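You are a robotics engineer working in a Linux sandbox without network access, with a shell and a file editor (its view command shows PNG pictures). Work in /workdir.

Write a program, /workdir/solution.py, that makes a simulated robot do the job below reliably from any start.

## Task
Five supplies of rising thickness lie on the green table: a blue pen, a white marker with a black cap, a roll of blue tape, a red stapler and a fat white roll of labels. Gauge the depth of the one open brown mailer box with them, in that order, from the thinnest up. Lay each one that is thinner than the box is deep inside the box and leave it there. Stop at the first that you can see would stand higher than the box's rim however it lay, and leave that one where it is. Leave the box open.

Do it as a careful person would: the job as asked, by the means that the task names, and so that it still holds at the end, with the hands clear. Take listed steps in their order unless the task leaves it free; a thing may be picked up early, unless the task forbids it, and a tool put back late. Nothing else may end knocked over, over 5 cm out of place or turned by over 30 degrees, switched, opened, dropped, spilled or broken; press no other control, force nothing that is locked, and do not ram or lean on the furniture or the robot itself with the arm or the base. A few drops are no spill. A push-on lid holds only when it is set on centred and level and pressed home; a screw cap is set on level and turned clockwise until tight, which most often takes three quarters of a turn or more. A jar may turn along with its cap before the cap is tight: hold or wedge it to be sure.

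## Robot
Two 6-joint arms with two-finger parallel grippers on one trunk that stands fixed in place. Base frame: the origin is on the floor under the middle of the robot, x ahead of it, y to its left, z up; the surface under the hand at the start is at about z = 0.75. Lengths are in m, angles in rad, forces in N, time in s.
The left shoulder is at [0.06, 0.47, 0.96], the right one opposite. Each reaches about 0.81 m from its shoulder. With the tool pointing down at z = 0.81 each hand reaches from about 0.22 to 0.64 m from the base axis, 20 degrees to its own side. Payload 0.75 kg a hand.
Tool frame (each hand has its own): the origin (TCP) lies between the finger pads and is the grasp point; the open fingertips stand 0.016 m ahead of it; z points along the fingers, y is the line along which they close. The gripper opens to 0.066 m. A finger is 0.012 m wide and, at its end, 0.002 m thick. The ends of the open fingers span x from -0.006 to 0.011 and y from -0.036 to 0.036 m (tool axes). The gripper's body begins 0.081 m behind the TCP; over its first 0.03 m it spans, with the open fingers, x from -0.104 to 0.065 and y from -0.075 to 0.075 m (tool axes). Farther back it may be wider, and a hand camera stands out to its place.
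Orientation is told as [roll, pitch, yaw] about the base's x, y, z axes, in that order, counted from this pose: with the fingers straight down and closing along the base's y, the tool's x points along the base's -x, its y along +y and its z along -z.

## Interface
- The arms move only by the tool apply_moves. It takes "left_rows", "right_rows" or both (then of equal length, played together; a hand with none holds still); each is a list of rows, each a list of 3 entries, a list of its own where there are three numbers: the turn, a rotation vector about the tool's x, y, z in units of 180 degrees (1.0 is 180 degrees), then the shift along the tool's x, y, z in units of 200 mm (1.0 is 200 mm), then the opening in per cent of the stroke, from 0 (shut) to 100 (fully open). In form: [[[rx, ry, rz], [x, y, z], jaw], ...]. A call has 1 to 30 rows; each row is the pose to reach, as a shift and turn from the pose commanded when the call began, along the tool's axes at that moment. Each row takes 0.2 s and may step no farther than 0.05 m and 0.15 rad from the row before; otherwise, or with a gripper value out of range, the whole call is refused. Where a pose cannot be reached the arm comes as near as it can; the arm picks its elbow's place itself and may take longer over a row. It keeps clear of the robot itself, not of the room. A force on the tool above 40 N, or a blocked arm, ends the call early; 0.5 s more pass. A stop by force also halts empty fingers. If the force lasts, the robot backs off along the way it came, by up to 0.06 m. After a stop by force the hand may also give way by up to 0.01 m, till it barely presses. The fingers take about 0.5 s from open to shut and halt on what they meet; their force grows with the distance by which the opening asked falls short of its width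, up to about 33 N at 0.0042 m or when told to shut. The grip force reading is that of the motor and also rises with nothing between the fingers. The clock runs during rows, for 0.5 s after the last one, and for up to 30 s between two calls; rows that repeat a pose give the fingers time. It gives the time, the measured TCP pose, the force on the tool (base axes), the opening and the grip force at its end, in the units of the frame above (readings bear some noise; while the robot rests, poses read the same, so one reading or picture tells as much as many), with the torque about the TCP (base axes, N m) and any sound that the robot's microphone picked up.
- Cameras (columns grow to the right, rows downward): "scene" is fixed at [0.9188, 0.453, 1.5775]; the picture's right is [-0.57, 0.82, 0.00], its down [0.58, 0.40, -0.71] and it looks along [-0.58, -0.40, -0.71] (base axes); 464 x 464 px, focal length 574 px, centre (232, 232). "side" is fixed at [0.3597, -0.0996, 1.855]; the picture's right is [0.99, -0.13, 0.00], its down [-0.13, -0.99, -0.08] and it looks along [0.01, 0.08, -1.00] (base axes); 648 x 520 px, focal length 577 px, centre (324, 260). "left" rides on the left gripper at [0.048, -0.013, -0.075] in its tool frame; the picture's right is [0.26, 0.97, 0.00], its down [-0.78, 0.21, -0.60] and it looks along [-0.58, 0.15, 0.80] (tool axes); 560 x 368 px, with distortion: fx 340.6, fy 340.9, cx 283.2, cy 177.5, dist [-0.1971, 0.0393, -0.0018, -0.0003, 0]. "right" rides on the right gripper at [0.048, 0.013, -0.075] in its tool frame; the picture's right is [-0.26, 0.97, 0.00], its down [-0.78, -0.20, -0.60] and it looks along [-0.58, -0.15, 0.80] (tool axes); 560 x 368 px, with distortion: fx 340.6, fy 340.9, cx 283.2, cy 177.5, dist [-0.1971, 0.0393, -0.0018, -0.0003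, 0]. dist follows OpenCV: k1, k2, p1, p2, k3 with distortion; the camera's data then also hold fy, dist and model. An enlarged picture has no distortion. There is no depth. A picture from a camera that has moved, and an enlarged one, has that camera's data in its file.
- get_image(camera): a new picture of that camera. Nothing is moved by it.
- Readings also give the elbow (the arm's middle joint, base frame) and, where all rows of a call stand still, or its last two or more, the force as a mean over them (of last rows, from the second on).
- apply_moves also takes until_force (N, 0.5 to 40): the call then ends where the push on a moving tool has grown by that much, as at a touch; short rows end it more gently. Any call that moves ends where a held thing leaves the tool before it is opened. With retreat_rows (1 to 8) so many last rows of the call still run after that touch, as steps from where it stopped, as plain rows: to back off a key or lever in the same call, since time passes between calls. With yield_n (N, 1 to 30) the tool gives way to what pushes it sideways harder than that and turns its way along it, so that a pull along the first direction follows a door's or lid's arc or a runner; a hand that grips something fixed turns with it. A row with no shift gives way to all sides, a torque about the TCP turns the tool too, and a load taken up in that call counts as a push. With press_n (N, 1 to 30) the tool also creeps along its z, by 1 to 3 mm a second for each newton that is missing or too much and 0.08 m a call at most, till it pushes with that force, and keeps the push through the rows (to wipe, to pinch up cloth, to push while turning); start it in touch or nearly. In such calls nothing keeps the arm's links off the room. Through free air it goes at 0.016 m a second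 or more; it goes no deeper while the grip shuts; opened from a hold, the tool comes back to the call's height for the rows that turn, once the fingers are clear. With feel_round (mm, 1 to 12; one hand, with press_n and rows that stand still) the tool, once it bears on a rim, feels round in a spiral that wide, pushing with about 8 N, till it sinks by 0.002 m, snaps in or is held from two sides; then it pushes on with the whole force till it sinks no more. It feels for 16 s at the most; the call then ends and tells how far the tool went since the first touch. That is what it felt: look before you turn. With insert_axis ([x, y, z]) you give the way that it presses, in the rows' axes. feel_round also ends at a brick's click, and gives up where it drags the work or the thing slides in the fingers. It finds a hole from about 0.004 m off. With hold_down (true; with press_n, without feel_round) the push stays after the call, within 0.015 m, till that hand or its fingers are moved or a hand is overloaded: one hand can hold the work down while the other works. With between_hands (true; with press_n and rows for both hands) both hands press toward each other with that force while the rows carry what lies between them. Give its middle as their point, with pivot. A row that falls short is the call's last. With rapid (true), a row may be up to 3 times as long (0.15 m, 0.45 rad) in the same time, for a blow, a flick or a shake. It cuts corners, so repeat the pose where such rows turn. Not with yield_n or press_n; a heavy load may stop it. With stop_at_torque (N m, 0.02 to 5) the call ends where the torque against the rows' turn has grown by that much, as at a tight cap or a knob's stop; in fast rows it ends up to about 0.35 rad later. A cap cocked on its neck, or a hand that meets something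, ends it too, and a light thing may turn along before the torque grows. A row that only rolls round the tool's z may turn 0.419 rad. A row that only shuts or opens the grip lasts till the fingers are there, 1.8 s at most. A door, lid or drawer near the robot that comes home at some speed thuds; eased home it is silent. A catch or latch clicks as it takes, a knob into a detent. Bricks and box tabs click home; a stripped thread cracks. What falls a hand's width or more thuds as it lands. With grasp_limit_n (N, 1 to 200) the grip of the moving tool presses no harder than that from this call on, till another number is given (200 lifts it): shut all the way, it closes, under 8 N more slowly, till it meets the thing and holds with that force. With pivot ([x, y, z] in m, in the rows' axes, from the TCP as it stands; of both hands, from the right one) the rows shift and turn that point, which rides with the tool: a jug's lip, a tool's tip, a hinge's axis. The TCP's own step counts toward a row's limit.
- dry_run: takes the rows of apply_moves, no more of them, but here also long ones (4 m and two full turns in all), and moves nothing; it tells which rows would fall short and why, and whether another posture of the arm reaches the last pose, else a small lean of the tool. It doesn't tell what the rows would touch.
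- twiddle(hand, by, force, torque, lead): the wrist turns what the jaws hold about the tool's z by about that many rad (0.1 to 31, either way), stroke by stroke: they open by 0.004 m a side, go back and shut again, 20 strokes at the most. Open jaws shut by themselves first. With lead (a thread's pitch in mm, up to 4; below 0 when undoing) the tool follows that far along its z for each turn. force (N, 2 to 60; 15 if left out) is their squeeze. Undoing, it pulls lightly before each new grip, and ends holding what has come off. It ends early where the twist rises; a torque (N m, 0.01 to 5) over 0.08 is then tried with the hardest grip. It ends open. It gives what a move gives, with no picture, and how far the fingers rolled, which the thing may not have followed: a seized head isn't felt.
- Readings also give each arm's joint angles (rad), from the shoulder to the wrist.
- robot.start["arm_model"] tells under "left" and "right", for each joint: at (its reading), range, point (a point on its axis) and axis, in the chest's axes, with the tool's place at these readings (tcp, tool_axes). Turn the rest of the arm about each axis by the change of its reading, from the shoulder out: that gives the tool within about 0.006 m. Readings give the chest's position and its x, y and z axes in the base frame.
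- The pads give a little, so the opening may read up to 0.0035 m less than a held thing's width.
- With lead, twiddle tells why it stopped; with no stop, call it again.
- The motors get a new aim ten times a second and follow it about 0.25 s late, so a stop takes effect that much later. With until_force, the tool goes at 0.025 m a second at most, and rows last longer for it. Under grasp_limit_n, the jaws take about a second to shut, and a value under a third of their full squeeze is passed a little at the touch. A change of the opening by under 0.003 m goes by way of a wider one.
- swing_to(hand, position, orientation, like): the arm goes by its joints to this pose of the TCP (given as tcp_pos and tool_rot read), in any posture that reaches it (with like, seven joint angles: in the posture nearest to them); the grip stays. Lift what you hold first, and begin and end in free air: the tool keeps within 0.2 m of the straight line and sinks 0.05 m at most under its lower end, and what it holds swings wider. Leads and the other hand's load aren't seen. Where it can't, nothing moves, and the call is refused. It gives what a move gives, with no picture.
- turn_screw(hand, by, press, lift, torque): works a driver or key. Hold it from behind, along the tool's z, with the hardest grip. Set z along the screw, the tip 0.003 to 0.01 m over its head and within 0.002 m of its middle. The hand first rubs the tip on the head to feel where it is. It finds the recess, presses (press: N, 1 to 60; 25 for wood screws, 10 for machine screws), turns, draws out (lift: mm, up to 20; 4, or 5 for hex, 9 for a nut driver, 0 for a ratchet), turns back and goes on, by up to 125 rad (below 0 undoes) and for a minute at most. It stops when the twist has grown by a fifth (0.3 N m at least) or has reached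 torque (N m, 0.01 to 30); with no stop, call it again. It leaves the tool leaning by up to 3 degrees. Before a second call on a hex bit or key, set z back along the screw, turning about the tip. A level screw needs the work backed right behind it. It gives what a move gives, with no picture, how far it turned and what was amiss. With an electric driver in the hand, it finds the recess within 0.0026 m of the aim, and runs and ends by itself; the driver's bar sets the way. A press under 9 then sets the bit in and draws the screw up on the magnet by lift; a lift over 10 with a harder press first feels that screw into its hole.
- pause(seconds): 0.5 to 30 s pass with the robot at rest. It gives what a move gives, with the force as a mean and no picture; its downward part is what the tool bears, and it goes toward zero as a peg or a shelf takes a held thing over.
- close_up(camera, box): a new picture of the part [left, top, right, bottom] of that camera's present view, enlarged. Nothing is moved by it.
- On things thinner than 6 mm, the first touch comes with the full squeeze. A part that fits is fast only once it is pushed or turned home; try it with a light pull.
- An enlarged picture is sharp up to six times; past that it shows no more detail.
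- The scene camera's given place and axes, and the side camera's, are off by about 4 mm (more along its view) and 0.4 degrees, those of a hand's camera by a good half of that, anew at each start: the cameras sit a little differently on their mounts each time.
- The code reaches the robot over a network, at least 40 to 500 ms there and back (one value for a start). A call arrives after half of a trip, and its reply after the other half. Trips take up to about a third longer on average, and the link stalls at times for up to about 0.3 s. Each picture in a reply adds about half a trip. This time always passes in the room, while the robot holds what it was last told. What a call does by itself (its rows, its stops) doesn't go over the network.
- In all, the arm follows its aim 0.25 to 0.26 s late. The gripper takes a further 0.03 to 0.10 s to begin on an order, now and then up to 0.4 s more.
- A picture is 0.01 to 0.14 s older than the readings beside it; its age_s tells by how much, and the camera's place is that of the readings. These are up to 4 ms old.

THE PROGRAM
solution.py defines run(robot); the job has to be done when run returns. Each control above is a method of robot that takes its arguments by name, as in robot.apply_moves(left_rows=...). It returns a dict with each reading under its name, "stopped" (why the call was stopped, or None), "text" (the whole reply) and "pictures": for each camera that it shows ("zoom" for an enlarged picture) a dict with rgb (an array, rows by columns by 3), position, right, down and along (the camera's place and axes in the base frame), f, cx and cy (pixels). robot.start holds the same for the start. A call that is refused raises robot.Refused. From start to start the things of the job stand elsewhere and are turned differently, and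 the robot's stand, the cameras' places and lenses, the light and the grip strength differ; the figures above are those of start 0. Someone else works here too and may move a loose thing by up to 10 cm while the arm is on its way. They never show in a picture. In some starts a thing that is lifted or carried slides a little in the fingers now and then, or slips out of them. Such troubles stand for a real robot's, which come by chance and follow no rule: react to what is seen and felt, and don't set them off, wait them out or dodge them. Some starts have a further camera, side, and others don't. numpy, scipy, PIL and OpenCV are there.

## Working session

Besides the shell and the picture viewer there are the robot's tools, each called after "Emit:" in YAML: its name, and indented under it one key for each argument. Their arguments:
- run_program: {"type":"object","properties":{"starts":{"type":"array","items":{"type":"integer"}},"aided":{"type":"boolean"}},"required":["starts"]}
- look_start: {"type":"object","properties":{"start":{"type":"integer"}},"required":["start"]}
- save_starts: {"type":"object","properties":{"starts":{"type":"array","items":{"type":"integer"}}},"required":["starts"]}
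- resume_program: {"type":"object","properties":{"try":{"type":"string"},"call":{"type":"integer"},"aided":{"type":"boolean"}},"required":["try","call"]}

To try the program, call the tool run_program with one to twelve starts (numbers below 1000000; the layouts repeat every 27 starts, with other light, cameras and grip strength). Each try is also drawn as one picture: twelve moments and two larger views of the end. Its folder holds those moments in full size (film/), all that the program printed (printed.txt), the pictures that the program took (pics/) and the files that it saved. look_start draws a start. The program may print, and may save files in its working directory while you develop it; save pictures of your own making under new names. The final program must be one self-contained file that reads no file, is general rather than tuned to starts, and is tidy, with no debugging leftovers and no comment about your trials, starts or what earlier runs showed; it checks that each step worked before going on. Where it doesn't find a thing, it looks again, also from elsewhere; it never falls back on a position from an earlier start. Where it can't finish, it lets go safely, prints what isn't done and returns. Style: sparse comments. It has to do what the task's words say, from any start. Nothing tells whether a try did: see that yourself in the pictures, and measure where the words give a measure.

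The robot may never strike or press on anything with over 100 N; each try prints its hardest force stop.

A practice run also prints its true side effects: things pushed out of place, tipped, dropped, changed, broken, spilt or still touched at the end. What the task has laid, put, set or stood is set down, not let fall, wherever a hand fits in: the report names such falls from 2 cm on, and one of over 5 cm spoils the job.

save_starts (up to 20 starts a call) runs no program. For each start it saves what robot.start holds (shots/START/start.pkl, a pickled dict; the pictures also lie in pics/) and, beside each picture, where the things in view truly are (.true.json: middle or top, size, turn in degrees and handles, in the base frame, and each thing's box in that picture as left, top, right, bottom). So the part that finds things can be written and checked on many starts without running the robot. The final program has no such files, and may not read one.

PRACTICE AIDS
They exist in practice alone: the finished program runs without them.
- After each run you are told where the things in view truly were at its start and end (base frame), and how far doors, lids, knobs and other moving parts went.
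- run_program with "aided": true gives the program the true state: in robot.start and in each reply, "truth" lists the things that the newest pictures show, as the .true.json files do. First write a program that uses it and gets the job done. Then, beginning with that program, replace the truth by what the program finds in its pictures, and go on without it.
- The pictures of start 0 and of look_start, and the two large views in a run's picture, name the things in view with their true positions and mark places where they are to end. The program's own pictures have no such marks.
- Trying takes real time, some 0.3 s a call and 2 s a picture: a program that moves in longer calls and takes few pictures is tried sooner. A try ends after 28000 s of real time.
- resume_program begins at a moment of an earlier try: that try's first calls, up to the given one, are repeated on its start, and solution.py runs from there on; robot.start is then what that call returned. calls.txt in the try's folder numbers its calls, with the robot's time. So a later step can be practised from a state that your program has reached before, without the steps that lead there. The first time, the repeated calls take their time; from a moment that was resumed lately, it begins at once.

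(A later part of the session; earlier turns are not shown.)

```bash
cd /workdir && cat src/e_arm.py src/x_debug.py
```

```text
# ---------------------------------------------------------------- motion

class Trouble(Exception):
    """A step did not go as planned; the job looks again and retries."""


class Change(Trouble):
    """Something is no longer where it was; the pose that was tried is not to blame."""


class Halt(Trouble):
    """The robot has cut a move short for a force that may be no more than a stretched arm's friction."""


class Missing(Trouble):
    """A thing is nowhere to be seen."""


WEIGHT = {"tape": 0.7, "stapler": 2.3}
FIRM, LOOSE = 200, 5


def strokes(path, way, paces):
    """Joint goals along a path, each with the way its joints last turned and its pace, in separate strokes.

    On a stretched arm, friction reads as enough force to halt it if shoulder and elbow turn opposite ways.
    There they take turns instead, in short strokes up and down during which both push the same way.
    """
    goal, parts = path[0], [[]]
    for k, (q, pace) in enumerate(zip(path[1:], paces), 2):
        turned = np.clip(way + (q - goal) / 0.003, -1, 1)
        if q[2] < STRETCHED:
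            down = 1 if way[1] > 0 else -1
            due = down * (q - goal)[1:3] * (0.7, 0.4)
            if due.min() < -(0.0003 if due.max() <= 0 else 0.003 if down > 0 or k == len(path) else 0.011):
                down = -down
            turned[1:3] = down
            if (way[1:3] != down).any():
                parts.append([(goal, np.r_[way[0], down, down, way[3:]], 0.022)])
            q = np.r_[q[0], down * np.maximum(down * q[1:3], down * goal[1:3]), q[3:]]
        goal, way = q, turned
        parts[-1].append((goal, way, pace))
    return [[np.array(column) for column in zip(*part)] for part in parts if part]


def spaced(hand, start, aims, paces):
    """Tool poses for rows that lead from a pose through these joint aims, each within its pace."""
    aims = np.vstack([inverse(hand, *start)[0], aims])
    P, R = forward(hand, np.concatenate([np.linspace(a, b, 9)[1:] for a, b in zip(aims, aims[1:])]))
    shifts = norm(np.diff(P, axis=0, prepend=start[0][None]))
    turns = norm(rotvec(np.swapaxes(np.concatenate([start[1][None], R[:-1]]), 1, 2) @ R))
    pace = np.repeat(paces, 8)
    rows = np.cumsum(np.maximum(shifts / pace, turns / np.minimum(5 * pace, 0.12)))
    picks = np.searchsorted(rows, np.linspace(0, rows[-1], int(rows[-1]) + 2)[1:-1]).tolist() + [-1]
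    return [(P[k], R[k]) for k in picks]


class Arm:
    def __init__(self, robot, world, hand, rng):
        self.robot, self.world, self.hand, self.rng = robot, world, hand, rng
        self.jaw, self.squeeze = STROKE, FIRM
        self.load, self.swing, self.way_back = None, 0, None
        self.take(robot.start)
        self.aim, self.goal, self.way = None, self.q, np.zeros(6)

    def take(self, reading):
        self.reading = self.world.reading = reading
        self.q = joints_of(reading, self.hand)
        self.pose = pose_of(reading, self.hand)
        self.width = reading[self.hand + "_gripper_width"]
        self.world.set_arm(self.hand, self.q)

    def lead(self, q, way):
        """How far each joint's aim must lie past its goal to overcome weight and friction."""
        reach, weight = overhang(q), WEIGHT.get(self.load and self.load[0], 0)
        friction = np.tile([0.003, 0.004, 0.008, 0.005, 0.005, 0.006], (len(q), 1))
        friction[:, 1] += (0.035 + 0.003 * weight) * reach
        sag = np.outer(0.006 + (0.035 + 0.009 * weight) * reach, np.eye(6)[1]) + (0.01 + 0.002 * weight) * np.eye(6)[2]
        return way * friction - sag

    def sync(self):
        """Makes the commanded pose known by commanding one in which the arm stays as it is."""
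        self.goal, self.way = self.q, np.zeros(6)
        p, R = forward(self.hand, self.q + self.lead(self.q[None], 0)[0])
        try:
            self.take(self.robot.swing_to(hand=self.hand, position=p.tolist(),
                                          orientation=Rotation.from_matrix(R @ DOWN).as_euler("xyz").tolist(),
                                          like=self.reading[self.hand + "_joint angles"]))
            self.aim = self.pose if self.reading["stopped"] else (p, R)
        except self.robot.Refused:
            self.aim = self.pose

    def send(self, poses):
        """Plays absolute poses as rows."""
        while poses:
            p0, R0 = self.aim
            rows = []
            for p, R in poses[:30]:
                spin = rotvec(R0.T @ R)
                if norm(spin) > 2.6:
                    break
                rows.append([(spin / math.pi).tolist(), ((p - p0) @ R0 / 0.2).tolist(), 100 * self.jaw / STROKE])
            try:
                self.take(self.robot.apply_moves(**{self.hand + "_rows": rows}, grasp_limit_n=self.squeeze))
                stopped = self.reading["stopped"] or "out of reach" in self.reading["text"] and "a pose is out of reach"
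            except self.robot.Refused as refusal:
                stopped = refusal
            if stopped:
                DEBUG("STOP", self.reading["text"])
                self.sync()
                friction = "force" in str(stopped) and self.q[2] < STRETCHED + 0.1
                kind = Change if "left the tool" in str(stopped) else Halt if friction else Trouble
                raise kind(f"the {self.hand} arm halted ({stopped})")
            self.aim, poses = poses[len(rows) - 1], poses[len(rows):]

    def play(self, path, pace, resumes=3):
        """Follows a joint path; pace is the longest step of a row at each of its points."""
        if self.aim is None:
            self.sync()
        poses, pace = [self.aim], np.broadcast_to(pace, len(path))
        for goals, ways, paces in strokes(np.vstack([self.goal, path]), self.way, pace):
            poses += spaced(self.hand, poses[-1], goals + self.lead(goals, ways), paces)
            self.goal, self.way = goals[-1], ways[-1]
        try:
            self.send(poses[1:])
        except Halt:
            k = norm((path - self.q) * LEVER).argmin()
            if not resumes or self.pose[0][2] < FLOOR + 0.025:
                raise
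            fading = np.maximum(1 - np.arange(1, len(path) - k + 1) / min(len(path) - k, 10), 0)
            self.play(path[k:] + np.outer(fading, self.q - path[k]), pace[k:], resumes - 1)

    def space(self):
        load = self.load and (self.load[0], swung(self.load[1], self.swing))
        return Space(self.world, self.hand, max(self.width, self.jaw), load)

    def laden(self, q):
        """Whether the shoulder may be too weak to raise the load in this posture."""
        return self.load is not None and self.load[0] == HEAVY and overhang(q) > 0.565

    def go(self, p, R, berth=None):
        """Goes to a pose or, given a berth, as far as the last place on the way that has so much room."""
        self.squeeze = FIRM
        space, q = self.space(), np.clip(inverse(self.hand, p, R)[0], Q_LOW, Q_HIGH)
        if self.laden(q):
            space.limits[:, 1] = min(q[1], self.goal[1]) if self.laden(self.goal) else Q_LOW[1], max(q[1], self.goal[1])
        path = route(space, self.goal, q, self.rng)
        if path is None:
            raise Trouble(f"there is no free path for the {self.hand} arm")
        path = resample(path, 0.003)
        gaps = space.clearances(path)
        if berth:
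            path = path[:1 + np.max(np.flatnonzero(gaps[:, 0] > berth), initial=1)]
        room = ndimage.minimum_filter1d(gaps[:len(path), :3].min(1), 15)
        DEBUG("go", self.hand, "room", (space.clearances(path).min(0) * 1000).round(), "ends", (space.clearances(path[[0, -1]])[:, 0] * 1000).round(), "len", len(path) * 3, "s e", np.round(q[1:3], 2))
        self.play(path, np.clip(room * 0.7, 0.01, 0.036))

    def line(self, p, R):
        p0, R0 = forward(self.hand, self.goal)
        spin = rotvec(R0.T @ R)
        t = np.linspace(0, 1, int(max(norm(p - p0) / 0.003, norm(spin) / 0.02)) + 2)[1:, None]
        path, _ = inverse(self.hand, p0 + t * (p - p0), R0 @ rotmat(t * spin))
        if norm(forward(self.hand, path[-1])[0] - p) > 0.005 or abs(path - path.clip(Q_LOW, Q_HIGH)).max() > 0.05:
            raise Trouble(f"the place is out of the {self.hand} arm's reach")
        self.play(resample(np.vstack([self.goal, path]), 0.003)[1:], 0.012)

    def above(self, p, R, height):
        """The best place over a pose to come down from or to rise to, with the fingers sliding in their own plane."""
        space, flat = self.space(), UP - R[:, 1] * R[2, 1]
        options = []
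        for way in (flat, UP, flat - R[:, 2], -R[:, 2], flat - 3 * R[:, 2]):
            for part in (1, 0.7, 0.4):
                target = p + way / max(way[2], 0.3) * height * part
                q, ok = inverse(self.hand, np.linspace(p, target, 6)[1:], np.tile(R, (5, 1, 1)))
                droop = max(q[-1, 1] - q[0, 1] + 0.55 * height, 0) * self.laden(q[0])
                options.append((space.strain(q).mean() + 2 * (1 - part) + 20 * droop + 1e3 * (not ok.all()), target))
        return min(options, key=lambda option: option[0])[1]

    def rise(self, height):
        p, R = forward(self.hand, self.goal)
        top = self.above(p, R, height)
        if self.goal[2] < STRETCHED and not self.laden(self.goal):
            self.line(p + 0.012 * UP, R)
        self.line(top, R)

    def arc(self, p, R, floor):
        """A path down to a pose round the low end of a swung load, which the floor turns back; None without room."""
        name, held = self.load
        balls, angles = thing_spheres(name), np.linspace(self.swing + math.copysign(0.1, self.swing), 0, 30)
        spokes = (placed(balls, swung(held, angles)) - PINCH) @ R.T
        end = spokes[:, spokes[0, :, 2].argmin()]
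        heights = np.maximum(floor + balls[0, 3] - 0.004 - spokes[..., 2].min(1) - (p + R @ PINCH)[2], 0.014)
        space = Space(self.world, self.hand, self.width)
        for share in (1, 0.75):
            arc = p + np.c_[share * (end[-1] - end)[:, :2], heights]
            arc = np.vstack([np.linspace(arc[0] + 0.02 * UP, arc[0], 6, endpoint=False), arc])
            path, ok = inverse(self.hand, arc, np.tile(R, (len(arc), 1, 1)))
            room = space.clearances(path)[:, 0]
            DEBUG("   unswing", share, ok.all(), room.min())
            if ok.all() and room.min() > min(room[-1] - 0.005, 0.01):
                return path
        return None

    def unswing(self, arc):
        """Only a light pinch lets the load turn; a firm one would drag the box along."""
        self.go(*forward(self.hand, arc[0]))
        self.play(arc[:7], 0.006)
        self.squeeze = LOOSE
        self.play(arc[7:], 0.004)

    def lower(self, p, R, beyond, back_off=0.0):
        """Steps down to a pose, or this far beyond it, until a touch; returns how far above the pose it got."""
        outward = p - HAND * R[:, 2] - shoulder(self.hand)
        slant = max(0.05 - outward[2] / norm(outward), 0) * (self.goal[2] < STRETCHED)
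        up, heights, lags, pushes = UP + slant * outward / norm(outward), [], [], []
        first = np.clip(forward(self.hand, self.goal)[0][2] - p[2] - 0.002, 0.004, 0.014)
        for step, aim in enumerate(np.arange(first, -0.026, -0.003)):
            self.line(p + aim * up, R)
            heights.append(self.pose[0][2] - p[2])
            lags.append(heights[-1] - aim)
            pushes.append(max(self.reading[self.hand + "_contact_force"][2], 1))
            DEBUG("   lower", round(aim * 1000), "pos", np.round((self.pose[0] - p) * 1000, 1), self.reading[self.hand + "_contact_force"])
            touched = (step > 1 and heights[-3] - heights[-1] < 0.001 or lags[-1] > 0.013 and pushes[-1] > 4
                       or pushes[-1] > min(np.median(pushes[:3]) + 7, 15))
            if touched or heights[-1] < 0.0015 - beyond:
                break
        self.goal, self.way = self.q, np.zeros(6)
        tips = placed(tool_spheres(self.hand, self.width)[:FINGERS], self.pose)[:, 2].min()
        with suppress(Halt):
            if back_off and tips < FLOOR + 0.022 and (touched or lags[-1] > min(*lags, 0.001) + 0.004):
                self.line(self.pose[0] + back_off * up, self.pose[1])
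            else:
                self.send(spaced(self.hand, self.aim, self.q + self.lead(self.q[None], 0), 0.03))
        DEBUG("   relaxed", np.round((self.pose[0] - p) * 1000, 1), self.reading[self.hand + "_contact_force"])
        return heights[-1]

    def grip(self, opening):
        self.jaw = opening
        self.send([self.aim] * 3)

    def prop(self, back, p, R):
        self.jaw = 0.004
        self.go(back, R)
        self.way_back = back, R
        self.line(p, R)

    def park(self):
        if self.way_back:
            pose, self.way_back = self.way_back, None
            self.line(*pose)
        side = SIDE[self.hand]
        rest = np.array([0.05, 0.2 * side, 0.97]), turn(2, -side * math.pi / 2) @ DOWN
        if abs(self.q - inverse(self.hand, *rest)[0]).max() > 0.1:
            self.go(*rest)


import pickle, time, traceback
TRUE = {}
T0 = time.process_time()
NAMES = {'pen': 'pen', 'marker': 'marker pen', 'tape': 'masking tape', 'stapler': 'stapler', 'labels': 'label roll'}
import builtins
def DEBUG(*a):
    with open('log.txt', 'a') as f: builtins.print(*a, file=f)
def print(*a): DEBUG(*a); builtins.print(*a)
def CHECK(name, x):
    if x is None or not TRUE: return ''
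    if name == 'box':
        t = TRUE.get('top')
        if not t: return ''
        return f"| err {np.round((x[:2]-t['top'][:2])*1000)} {math.degrees(wrap(x[2]-math.radians(t['yaw']))):.1f} lid {TRUE.get('mailer box lid',{}).get('now')}"
    t = TRUE.get(NAMES[name])
    if not t: return '| no truth'
    return f"| err {np.round((x[:2]-t['centre'][:2])*1000)} {0 if name in BORE else math.degrees(wrap(x[2]-math.radians(t['yaw']))):.0f} tilt {t.get('tilt')} z {t.get('foot_top_z')}"
class Spy:
    def __init__(self, robot):
        self.r, self.Refused, self.n = robot, robot.Refused, 0
        self.start = robot.start
        if NO_SIDE: self.start = {**robot.start, 'pictures': {c: p for c, p in robot.start['pictures'].items() if c != 'side'}}
        self.note(robot.start, 'start')
    def note(self, reply, tag):
        for t in reply.get('truth') or []:
            if t['name'] != 'mailer box lid' or (t['now'] > 50 and t['centre'][0] < 0.95 and abs(t['centre'][1]) < 0.45): TRUE['top' if t['name'] == 'mailer box' and 'top' in t else t['name']] = t
        if tag:
            light = {k: v for k, v in {**(JOB[0].world.reading if JOB else {}), **reply}.items() if k != 'pictures'}
            light['pictures'] = {c: {k: v for k, v in p.items() if k != 'rgb'} for c, p in reply['pictures'].items()}
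            light['all'] = dict(TRUE)
            if JOB: light['things'], light['box'] = dict(JOB[0].world.things), JOB[0].world.box and JOB[0].world.box.state
            pickle.dump(light, open(f'r{self.n:03d}_{tag}.pkl', 'wb'))
    def __getattr__(self, name):
        def call(**k):
            self.n += 1
            reply = getattr(self.r, name)(**k)
            self.note(reply, k.get('camera'))
            if name != 'get_image':
                for l in reply['text'].split('\n'):
                    if not l.startswith(('left_', 'right_', 't:', 'chest', 'stops so', 'truth')) and 'joints allow' not in l: DEBUG('   TEXT', self.n, l[:300])
            if name == 'get_image': DEBUG(f"      [{self.n} {k['camera']} t={JOB[0].world.reading['t']:.0f} cpu={time.process_time()-T0:.0f}]")
            return reply
        return call
JOB = []
_init = Job.__init__
def init(self, robot): _init(self, robot); JOB.append(self)
Job.__init__ = init
_run = run
def run(robot):
    np.set_printoptions(suppress=True, linewidth=200)
    _run(Spy(robot))
NO_SIDE = False
```

```bash
cd /workdir && cat src/d_see.py
```

```text
# ---------------------------------------------------------------- pictures

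BLUE, RED, WHITE, BLACK, GREEN, CARD, GLARE = range(7)


def ramp(x, low, high):
    return np.clip((x - low) / (high - low), 0, 1)


def white_balance(rgb):
    pixels, gain = rgb[::3, ::3].reshape(-1, 3) + 1.0, np.ones(3)
    for limit in (0.3, 0.15):
        even = pixels * gain
        grey = (np.ptp(even, axis=1) < limit * even.max(1)) & (pixels.max(1) < 245) & (pixels.min(1) > 25)
        if grey.mean() > 0.02:
            gain = np.median(pixels[grey, 1:2] / pixels[grey], 0)
    return np.clip(gain, 0.87, 1.17)


def colours(rgb, gain):
    """How much each pixel is of each colour class, from 0 to 1."""
    r, g, b = np.moveaxis(cv2.GaussianBlur(rgb * gain.astype(np.float32), (0, 0), 0.6), -1, 0)
    top = np.maximum.reduce([r, g, b])
    warm, yellow = (r - g) / (top + 8), (np.minimum(r, g) - b) / (top + 8)
    bright = ramp(rgb.astype(np.float32), 235, 250)
    brown = np.maximum(ramp(warm, 0.04, 0.09), bright[..., 0])
    green = (1 - brown) * ramp(yellow, 0.1, 0.24)
    card = brown * ramp(warm, 0.45, 0.35) * ramp(yellow, 0.07, 0.14)
    ground = green + card
    usual = np.average(top, weights=ground + 1e-4)
    light = (cv2.blur(top * ground, (61, 61)) + 0.15 * usual) / (cv2.blur(ground, (61, 61)) + 0.15)
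    grey = ramp((top - np.minimum.reduce([r, g, b])) / (top + 30), 0.3, 0.16)
    return np.float32([ramp((b - r) / (top + 8), 0.08, 0.3) * ramp((b - g) / (top + 8), 0, 0.15),
                       ramp(warm * (1 + 1.5 * bright[..., 0]), 0.14, 0.3)
                       * ramp(yellow / (1 - 0.5 * bright[..., 0]), 0.12, 0.06),
                       grey * ramp(top / np.minimum(light, 140), 0.9, 1.4),
                       ramp(yellow, 0.3, 0.14) * ramp(abs(r - b) / (top + 30), 0.34, 0.18)
                       * ramp(top / light, 1.0, 0.7),
                       green, card, bright[..., :2].min(-1)])


class View:
    """A picture without distortion, its colours, and the part of it that the arms leave in sight."""

    def __init__(self, camera, picture, reading, gain):
        self.camera, self.rgb, self.f = camera, picture["rgb"], picture["f"]
        self.eye = np.array(picture["position"], float)
        self.axes = np.array([picture[k] for k in ("right", "down", "along")], float).T
        self.centre = np.array([picture["cx"], picture["cy"]]) - 0.5
        self.clear = np.ones(self.rgb.shape[:2], np.float32)
        if "dist" in picture:
            lens = np.array([[self.f, 0, self.centre[0]], [0, picture["fy"], self.centre[1]], [0, 0, 1]])
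            wide = lens.copy()
            wide[0, 0] = wide[1, 1] = self.f = 0.92 * self.f
            self.rgb, self.clear = (cv2.undistort(image, lens, np.array(picture["dist"]), None, wide)
                                    for image in (self.rgb, self.clear))
        self.frame = self.clear.copy()
        for hand in SIDE:
            self.hide_arm(hand, reading)
        self.colour, self.maps = colours(self.rgb, gain), {}
        gleam = np.ones([int(np.clip(0.005 * self.f / (self.eye[2] - TABLE), 3, 15)) | 1] * 2)
        self.colour[BLACK] = cv2.morphologyEx(self.colour[BLACK], cv2.MORPH_CLOSE, gleam)

    def hide_arm(self, hand, reading):
        tool = tool_spheres(hand, reading[hand + "_gripper_width"])
        centres, radii = arm_spheres(hand, joints_of(reading, hand)[None], tool)
        if hand == self.camera:
            centres, radii = placed(tool[:FINGERS], pose_of(reading, hand))[None], tool[:FINGERS, 3] - 0.005
        for centre, radius in zip(centres[0], radii + 0.005):
            depth = (centre - self.eye) @ self.axes[:, 2]
            if depth > radius + 0.005:
                cv2.circle(self.clear, self.project(centre).round().astype(int).tolist(),
                           int(self.f * radius / depth), 0, -1)

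    def cover(self, P):
        """Takes the outline of these points out of sight."""
        hull = cv2.convexHull(self.project(P).round().astype(np.int32))
        for image in (self.clear, *self.colour):
            cv2.fillConvexPoly(image, hull, 0)
            cv2.polylines(image, [hull], True, 0, 3)

    def sees(self, P, box):
        return self.read(self.clear, self.project(P)) * ~box.hides(P, self.eye)

    def project(self, P):
        Q = (P - self.eye) @ self.axes
        return np.where(Q[..., 2:] > 0.01, Q[..., :2] / np.maximum(Q[..., 2:], 0.01) * self.f + self.centre, -99)

    @staticmethod
    def read(image, pixels):
        rows = pixels.reshape(-1, *pixels.shape[-2:]).astype(np.float32)
        values = [cv2.remap(image, rows[k:k + 30000], None, cv2.INTER_LINEAR) for k in range(0, len(rows), 30000)]
        return np.concatenate(values).reshape(pixels.shape[:-1] + image.shape[2:])

    def edges(self, colour, blur):
        """Strength and doubled direction of the edges in and around a colour."""
        if (colour, blur) not in self.maps:
            logs = cv2.GaussianBlur(np.log(self.rgb.astype(np.float32) + 20), (0, 0), 0.7)
            z = (((cv2.Sobel(logs, -1, 1, 0) + 1j * cv2.Sobel(logs, -1, 0, 1)) / 8) ** 2).mean(-1)
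            faint = 0.045 if colour == CARD else 0.02
            z *= cv2.dilate(self.colour[colour], np.ones((5, 5))) * self.clear / (abs(z) + faint ** 2)
            self.maps[colour, blur] = cv2.GaussianBlur(np.float32(np.dstack([z.real, z.imag])), (0, 0), blur)
        return self.maps[colour, blur]

    def support(self, edges, P, ahead):
        """How well an edge runs from each point toward the point ahead of it."""
        pixels = self.project(P)
        u, v = np.moveaxis(self.project(ahead) - pixels, -1, 0)
        found = self.read(edges, pixels)
        return (found[..., 0] * (v * v - u * u) - found[..., 1] * 2 * u * v) / (u * u + v * v + 0.05)


def climb(score, X, spread, rounds, rng, shrink=0.8):
    """Refines each row of X toward a peak of the score."""
    for k in range(rounds):
        Y = X[:, None] + rng.normal(size=(len(X), 32, X.shape[1])) * spread * shrink ** k
        Y[:, 0] = X
        best = np.argsort(-score(Y.reshape(-1, X.shape[1])).reshape(len(X), -1), 1)[:, :4]
        X = np.array([0.4, 0.3, 0.2, 0.1]) @ np.take_along_axis(Y, best[..., None], 1)
    return X, score(X)


def distinct(X, score, apart, count):
    """The best rows of x, y, yaw that differ from each other."""
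    picks = []
    while len(picks) < count and np.isfinite(score.max()):
        picks.append(X[score.argmax()])
        alike = (norm(X[:, :2] - picks[-1][:2]) < apart) & (abs(wrap(X[:, 2] - picks[-1][2])) < 0.4)
        score = np.where(alike, -np.inf, score)
    return np.array(picks)


# ---------------------------------------------------------------- finding the things

# A contour sample: centre, tangent, outward direction, half sizes and rounding of its section, colour, weight.
def rod(start, end, radius, colour, count, heights, half=(0, 0, 0), outer=(1, 1)):
    def at(x):
        return x, 0, np.interp(x, np.linspace(start, end, len(heights)), heights)

    rows = [(*at(x), 1, 0, 0, 0, s, 0, *half, radius, colour, 1)
            for x in np.linspace(start, end, 2 * count + 1)[1::2] for s in (-1, 1)]
    tall = radius + half[2]
    return rows + [(*np.add(at(x), (0, 0, tall * (1 - free))), 0, 1, 0, s, 0, 0, 0, 0, 0.7 * tall * free, 0, colour, 2)
                   for x, s, free in zip((start, end), (-1, 1), outer)]


def ring(radius, low, high, colour, count, outward=1):
    return [(radius * c, radius * s, (low + high) / 2, -s, c, 0, outward * c, outward * s, 0,
             0, 0, (high - low) / 2, 0, colour, 1)
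            for c, s in ((math.cos(a), math.sin(a)) for a in np.arange(count) * 2 * math.pi / count)]


CONTOUR = {name: np.array(rows) for name, rows in {
    "pen": rod(-0.062, 0.02, 0.0048, BLUE, 8, [0.005], outer=(1, 0))
    + rod(0.02, 0.054, 0.005, BLACK, 2, [0.005], outer=(0, 1)),
    "marker": rod(-0.058, 0.021, 0.0083, WHITE, 6, [0.009], outer=(0, 0))
    + rod(0.021, 0.0675, 0.009, BLACK, 4, [0.009], outer=(0, 1))
    + rod(-0.0675, -0.058, 0.0083, BLACK, 1, [0.009], outer=(1, 0)),
    "tape": ring(0.056, 0, 0.025, BLUE, 18) + ring(0.041, 0.025, 0.025, BLUE, 12, -1),
    "stapler": rod(-0.071, 0.069, 0.007, RED, 9, [0.046, 0.047, 0.044, 0.039, 0.033], (0, 0.009, 0.003))
    + [(x, 0, 0.004, -1, 0, 0, 0, 0, -1, 0, 0.018, 0.003, 0, BLACK, 1) for x in (-0.06, -0.04, 0, 0.04, 0.06)],
    "labels": ring(0.045, 0, 0.106, WHITE, 20) + ring(0.044, 0.106, 0.106, WHITE, 18)
    + [(0, 0, z, 0, 0, 1, s, s, 0, 0, 0, 0, 0.045, WHITE, 1) for z in (0.025, 0.055, 0.085) for s in (-1, 1)]}.items()}
# A point of one colour by which a thing is first noticed, and how wide the thing is there.
ANCHOR = {"pen": (BLUE, (-0.02, 0, 0.005), 0.01), "marker": (BLACK, (0.044, 0, 0.009), 0.018),
          "tape": (BLUE, (0.048, 0, 0.025), 0.016), "stapler": (RED, (0, 0, 0.044), 0.03),
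          "labels": (WHITE, (0, 0, 0.09), 0.03)}
STAPLER_TOP = np.array([(x, y, z + h) for x, z, half in ((-0.069, 0.046, 0.012), (-0.045, 0.047, 0.016), (0, 0.044, 0.016),
                                                         (0.067, 0.033, 0.015))
                        for y in (-half, half) for h in (-0.008, 0.008)])
SWUNG = 0.65
TRUST = {"side": 1, "scene": 0.5}
GROUND = np.stack(np.meshgrid(np.arange(0.15, 0.9, 0.004), np.arange(-0.66, 0.66, 0.004), indexing="ij"), -1)


def poses_of(X):
    return X[:, [0, 1, 3]], turn(2, X[:, 2])


def contour(name, eye, poses):
    """Points of the thing's outline and their outward directions, for each pose."""
    model, (p, R) = CONTOUR[name], poses
    rays = model[:, :3] - (eye - p)[:, None] @ R
    out = np.cross(model[:, 3:6], rays)
    out *= (np.sign((out * model[:, 6:9]).sum(-1)) / (norm(out) + 1e-9))[..., None]
    points = model[:, :3] + np.sign(out) * model[:, 9:12] + out * model[:, 12:13]
    R = np.swapaxes(R, 1, 2)
    return points @ R + p[:, None], out @ R


def match(name, view, poses, reaches, box=None):
    """Evidence for the thing at each pose (1 for all of its outline, below 0 for a clash) and its share in sight."""
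    model = CONTOUR[name]
    tints, weights = model[:, 13], model[:, 14] / model[:, 14].sum()
    points, out = contour(name, view.eye, poses)
    total = 0
    for reach in reaches:
        inner, outer = view.project(points - reach * out), view.project(points + reach * out)
        fit = np.zeros(points.shape[:2])
        for colour in np.unique(tints).astype(int):
            mine = tints == colour
            fit[:, mine] = view.read(view.colour[colour], inner[:, mine])
            if name == "labels":
                edges = view.edges(WHITE, round(0.3 * reach * view.f / (view.eye[2] - TABLE), 1))
                on, within = (view.support(edges, P, P + 0.005 * model[:, 3:6])
                              for P in (points, points - (reach + 0.005) * out))
                fit *= ramp(on - np.maximum(within, 0), 0, 0.5)
            else:
                fit[:, mine] *= 1 - view.read(view.colour[colour], outer[:, mine])
        if name not in BORE:
            sides = np.flatnonzero(model[:, 3] == 1).reshape(-1, 2)
            fit[:, sides] = 0.35 * fit[:, sides] + 0.65 * fit[:, sides].min(-1, keepdims=True)
        total = total + fit / len(reaches)
    seen = view.read(view.clear, inner) * view.read(view.clear, outer)
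    if view.camera in SIDE and name != "labels":
        seen = seen * (1 - 0.8 * view.read(view.colour[GLARE], np.where((tints == WHITE)[:, None], outer, inner)))
        seen = np.maximum(seen, total * (tints != BLACK) * (view.read(view.frame, outer) > 0.99))
    if name == "stapler":
        seen[:, tints == BLACK] *= ramp(-(out[:, tints == BLACK] * poses[1][:, None, :, 2]).sum(-1), 0.15, 0.3)
    if box:
        seen = seen * ~box.hides(points, view.eye)
    return (seen * (total - 0.3)) @ weights / 0.7, seen @ weights


def best_fits(name, view, X, count, rng, box, doubt=lambda X: 0):
    """Refines the best of these rows of x, y, yaw, z; returns them, best first, with evidence and share in sight."""
    wide = min(0.4 * ANCHOR[name][2], 0.008)
    score = np.concatenate([match(name, view, poses_of(X[k:k + 4000]), [wide])[0] for k in range(0, len(X), 4000)])
    X = distinct(X, score - doubt(X), 0.015, count)
    fine = max(0.0015, 1.3 * norm(X[0, [0, 1, 3]] - view.eye) / view.f)
    reaches = [min(fine, wide), wide]
    spread = np.array([0.004, 0.004, 0.07 * (name not in BORE), 0.003 * (view.camera in SIDE)])
    X, _ = climb(lambda Y: match(name, view, poses_of(Y), reaches)[0] - ((Y[:, 3] - TABLE) / 0.05) ** 2 - doubt(Y),
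                 X, spread, 10, rng)
    score, share = match(name, view, poses_of(X), reaches, box)
    order = np.argsort(doubt(X) - score)
    return X[order], score[order], share[order]


def sight(name, view, rng, box):
    """Likely poses of a thing anywhere in one picture."""
    colour, anchor, width = ANCHOR[name]
    step = max(int(width / 0.012), 1)
    cells = GROUND[::step, ::step]
    P = np.dstack([cells, np.full(cells.shape[:2], TABLE + anchor[2])])
    tint = view.read(view.colour[colour] * view.clear, view.project(P))
    size = int(3.5 * width / 0.004 / step) | 1
    stands_out = tint if name == "labels" else cv2.blur(tint, (2, 2)) * 0.3 + tint * 0.7 - cv2.blur(tint, (size, size))
    stands_out[(P[..., 0] > 0.72) & (box.inset(P) < 0)] = 0
    order = np.argsort(-stands_out, None)[:9000 if name == "labels" else 500]
    spots = P.reshape(-1, 3)[order[stands_out.flat[order] > 0.15]]
    if not len(spots):
        return []
    yaws = np.arange(0, 2 * math.pi, {"labels": 9, "tape": 0.25}.get(name, 0.15))
    feet = (spots[:, None] - turn(2, yaws) @ np.array(anchor)).reshape(-1, 3)
    X = np.c_[feet[:, :2], np.tile(yaws, len(spots)) * (name not in BORE), feet[:, 2]]
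    X, score, _ = best_fits(name, view, X, 8, rng, box)
    return list(X[score > (0.1 if name == "labels" else 0.15)][:3])


def track(name, view, x, reach, rng, box):
    """The thing's pose near an expected one, the evidence for it, and the share of it that is in sight."""
    across, along = (np.linspace(-reach, reach, 2 * round(reach / step) + 1) for step in (0.003, 0.007))
    yaws = [0] if name in BORE else np.arange(-4, 5) * 2.5 * reach
    a, b, yaw = (grid.ravel() for grid in np.meshgrid(along, across, yaws))
    X = x + np.c_[np.c_[a, b] @ turn(2, -x[2])[:2, :2], yaw, 0 * a]
    fits = best_fits(name, view, X, 3, rng, box, lambda Y: 0.08 * (norm(Y[:, :2] - x[:2]) / reach) ** 2)
    return [part[0] for part in fits]


def in_hand(name, view, tool, held, rng, settled):
    """A held thing's pose in the tool frame: how it was gripped or, once that is settled, how it has swung since."""
    def moved(X):
        R = turn(1, X[..., 3]) @ turn(2, X[..., 4])
        return compose((PINCH + X[..., :3], R), (held[0] - PINCH, held[1]))

    def score(X):
        return match(name, view, compose(tool, moved(X)), reaches)[0] - ((X / leeway) ** 2).sum(1)

    reaches = [0.0012, min(0.4 * ANCHOR[name][2], 0.008)]
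    leeway = np.array([0.05, 0.006, 0.03, 8, 0.15] if settled else [0.1, 0.025, 0.025, 0.3, 0.4])
    spread = np.array([0.004, 0.0005, 0.002, 0.08, 0.01] if settled else [0.005, 0.0025, 0.002, 0.01, 0.03])
    X = np.outer(np.arange(-7, 8), [0, 0, 0, 0.25, 0] if settled else [0.007, 0, 0, 0, 0])
    X, value = climb(score, X, spread, 12, rng)
    x = X[np.argmax(value + 0.06 * (abs(X[:, 3]) < SWUNG))]
    DEBUG("   in hand", np.round(x * (1000, 1000, 1000, 1, 1), 2), np.round(value, 2))
    return moved(x), x[0], x[3], value.max()


def swing_of(name, view, tool, held, rng):
    """How far a held thing has swung in the fingers; 0 where that is unclear or too little to matter."""
    if name != "stapler":
        *_, swing, score = in_hand(name, view, tool, held, rng, True)
        return swing * (score > 0.15 and abs(swing) > SWUNG)
    # The stapler may be seen end-on and fill the picture, so its red area is compared instead of its outline.
    grid = np.meshgrid(np.arange(-2, 3) * 0.01, [-0.008, 0, 0.008], np.arange(-18, 19) * 0.1)
    slide, sag, swing = map(np.ravel, grid)
    poses = compose(tool, swung(held, swing, np.c_[slide, 0 * slide, sag]))
    red, shares = view.colour[RED][::4, ::4], []
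    for P in placed(STAPLER_TOP, poses):
        pixels = view.project(P[(P - view.eye) @ view.axes[:, 2] > 0.011]) / 4
        top = cv2.fillConvexPoly(np.zeros_like(red), cv2.convexHull(pixels.round().astype(np.int32)), 1)
        top *= view.frame[::4, ::4]
        shares.append((top * red).sum() / (np.maximum(top, red).sum() + 1))
    score = shares - (slide / 0.08) ** 2 - (sag / 0.05) ** 2 - 0.06 * np.minimum(abs(swing), 1)
    k = score.argmax()
    steeper = math.acos(poses[1][k, 2, 2]) - math.acos(min(tool[1][2] @ held[1][:, 2], 1))
    DEBUG("   in hand", round(swing[k], 2), "steep", round(steeper, 2), round(score[k], 2))
    return swing[k] * (score[k] > 0.48 and steeper > 0.33)


def identify(name, views, rng, box, belief):
    """The pose on which the pictures agree best, and the evidence for it, to which belief(pose) adds."""
    options, flips = [(None, 0)], (0, math.pi) if name == "stapler" else (0,)
    for guess in [x + (0, 0, flip, 0) for view in views for x in sight(name, view, rng, box) for flip in flips]:
        X, scores, _ = map(np.array, zip(*(track(name, view, guess, 0.018, rng, box) for view in views)))
        x = np.average(X, 0, np.maximum(scores, 0.01) ** 2 * [TRUST.get(view.camera, 0.1) for view in views])
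        options.append((x, scores.max() + 0.6 * (np.maximum(scores, -0.25).sum() - scores.max()) + belief(x)))
    return max(options, key=lambda option: option[1])


def outline(name, x):
    length, width, height = SIZE[name]
    flat = [(a * length / 2, b * width / 2) for a in (-1, 1) for b in (-1, 1)]
    if name in BORE:
        flat = turn(2, np.arange(16) * math.pi / 8)[:, :2, 0] * length / 2
    return placed(np.array([(a, b, z) for a, b in flat for z in (0, height)]), flat_pose(*x))


def signed_distance(mask):
    if not mask.any():
        return np.ones(mask.shape)
    return (ndimage.distance_transform_edt(~mask) - ndimage.distance_transform_edt(mask)) * World.CELL


def map_table(world, views):
    """Notes where the table is bare and where other goods lie on it."""
    seen, green = np.zeros((2, *World.SHAPE), bool)
    for view in views:
        for part in world.box.parts():
            view.cover(part)
        pixels = view.project(World.CELLS)
        here = view.read(view.clear, pixels) > 0.99
        seen |= here
        green |= here & (cv2.blur(view.read(view.colour[GREEN], pixels), (3, 3)) > 0.55)
    green = ndimage.binary_opening(green, iterations=2)
    past_edge = np.maximum.accumulate(ndimage.maximum_filter1d(green, 41, 1), 0)
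    goods = ndimage.binary_opening(seen & ~green & past_edge, iterations=5)
    near_things = np.zeros(World.SHAPE, bool)
    for name, pose in world.things.items():
        near_things |= thing_distance(name, local(World.CELLS, pose)) < 0.03
    world.clutter = signed_distance(goods & ~near_things)
    table = ndimage.binary_closing(green | near_things & past_edge, iterations=3)
    world.bare = -signed_distance(table)


# ---------------------------------------------------------------- finding the box

def along_lines(lines):
    """Points every few centimetres on the lines, and the lines' directions there."""
    rows = []
    for a, b in np.array(lines):
        count = round(norm(b - a) / 0.04)
        rows += [(a + t * (b - a), (b - a) / norm(b - a)) for t in (np.arange(count) + 0.5) / count]
    return np.array(rows)


BODY_EDGES = along_lines(
    [((s * x, -y, z), (s * x, y, z)) for s in (-1, 1)
     for x, y, z in ((0.176, 0.15, RIM), (0.162, 0.14, RIM), (0.162, 0.14, FLOOR), (0.176, 0.15, TABLE))]
    + [((-0.162, y, z), (0.162, y, z)) for y, z in ((-0.146, RIM), (-0.1405, RIM), (-0.1405, FLOOR), (-0.146, TABLE),
                                                    (0.1405, FLOOR), (0.151, TABLE), (0.143, RIM))])
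LID_EDGES = along_lines(
    [((-0.18, 0.38, 0), (0.18, 0.38, 0))]
    + [line for s in (-1, 1) for line in (((s * 0.17, 0, 0), (s * 0.17, 0.3, 0)),
                                          ((s * 0.168, 0.03, 0.066), (s * 0.168, 0.26, 0.066)),
                                          ((s * 0.18, 0.305, 0), (s * 0.18, 0.375, 0)))])
BODY_FACES = np.array([(x, y, z) for x in (-0.145, 0, 0.145) for y in (-0.125, 0, 0.125) for z in (FLOOR, RIM)])
LID_FACES = np.array([(x, y, 0) for x in (-0.15, -0.05, 0.05, 0.15) for y in (0.08, 0.17, 0.26, 0.36)])


def box_points(X, body, lid):
    """Model points in the base frame, for rows of x, y, yaw, lid angle and extra height of the rim."""
    rise = X[:, 4, None, None] * UP
    points = np.concatenate([body + rise * (body[:, 2:] > RIM - 0.01),
                             lid @ np.swapaxes(lid_axes(X[:, 3]), 1, 2) + HINGE + rise], 1)
    return points @ turn(2, -X[:, 2]) + X[:, None, [0, 1, 1]] * (1, 1, 0)


def box_match(view, edges, X, use=slice(None)):
    """Edge support, summed over the chosen model points, and how much of the box's faces is not cardboard."""
    support = view.support(edges, *(box_points(X, *(e[:, 0] + t * e[:, 1] for e in (BODY_EDGES, LID_EDGES)))[:, use]
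                                    for t in (0, 0.005)))
    other = view.read((1 - view.colour[CARD]) * view.clear, view.project(box_points(X, BODY_FACES, LID_FACES)))
    return support.sum(1) / 100 - 0.6 * other.mean(1)


def box_in_sight(view, x):
    return ~Box(*x[:4]).hides(box_points(x[None, :5], BODY_EDGES[:, 0], LID_EDGES[:, 0])[0], view.eye)


def fit_box(view, X, rng):
    """Refines guesses of the box in one picture; returns them with their scores."""
    rough, sharp = view.edges(CARD, 2.5), view.edges(CARD, 0.6)
    fitted = []
    for x in X:
        for edges, spread in ((rough, (0.008, 0.008, 0.04, 0, 0)), (sharp, (0.003, 0.003, 0.012, 0.012, 0))):
            use = box_in_sight(view, x)
            (x,), (score,) = climb(lambda Y: box_match(view, edges, Y, use), x[None], np.array(spread), 10, rng)
        fitted.append((*x, score))
    return np.array(fitted)


def guess_box(views, rng):
    def scorer(blur, gain, use):
        edges = [view.edges(CARD, blur) * gain for view in views]
        return lambda X: sum(box_match(view, e, X, use) for view, e in zip(views, edges))

    grid = np.meshgrid(np.arange(0.4, 0.85, 0.016), np.arange(-0.3, 0.3, 0.016), np.arange(64) * math.pi / 32,
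                       [OPEN_LID], [0])
    X = np.stack(grid, -1).reshape(-1, 5)
    X = distinct(X, np.concatenate(list(map(scorer(3.5, 3, slice(0, None, 3)), np.array_split(X, 30)))), 0.025, 80)
    X, score = climb(scorer(1.5, 1, slice(None)), X, np.array([0.01, 0.01, 0.05, 0, 0]), 8, rng)
    return distinct(X, score, 0.012, 12)


def locate_box(views, rng, known=None):
    """The box's place, lid angle and depth as all pictures together show them, and the score of that."""
    fixed = [view for view in views if view.camera not in SIDE]
    if known is None:
        X = guess_box(fixed, rng)
    else:
        X = np.array([[*known.state, 0], [*known.state[:3], OPEN_LID if known.flat else FLAT_LID, 0]])
    for jitter in (0.008, 0):
        fits = np.array([fit_box(view, X, rng) for view in views])
        scores = fits[..., 5] - (norm(fits[..., :2] - np.median(fits[:len(fixed), :, :2], 0)) / 0.1) ** 2
        # A standing lid can hide the place of a flat one, so a flat one has to fit clearly better.
        scores -= 0.08 * (X[:, 3] > TOPPLED)
        best = np.average(scores, 0, [1 if view in fixed else 0.5 for view in views]).argmax()
        fits = fits[:len(fixed), best]
        weights = np.maximum(fits[:, 5], 0.01) ** 2 * [TRUST[view.camera] for view in fixed]
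        x = np.average(fits[:, :5], 0, weights)
        X = np.vstack([fits[:, :5], x + rng.normal(size=(7, 5)) * jitter * (1, 1, 2, 1, 0)])
        views = fixed
    depths = [climb(lambda Y: box_match(view, view.edges(CARD, 0.6), Y, box_in_sight(view, fit)) - (Y[:, 4] / 0.03) ** 2,
                    fit[None, :5], np.array([0.001, 0.001, 0.003, 0.003, 0.003]), 10, rng)[0][0, 4]
              for view, fit in zip(fixed, fits)]
    x[3] += 0.6 * (OPEN_LID - x[3]) * (abs(x[3] - OPEN_LID) < 0.06)
    return Box(*x[:4]), RIM - FLOOR + np.average(depths, 0, weights), fits[:, 5].max()
```

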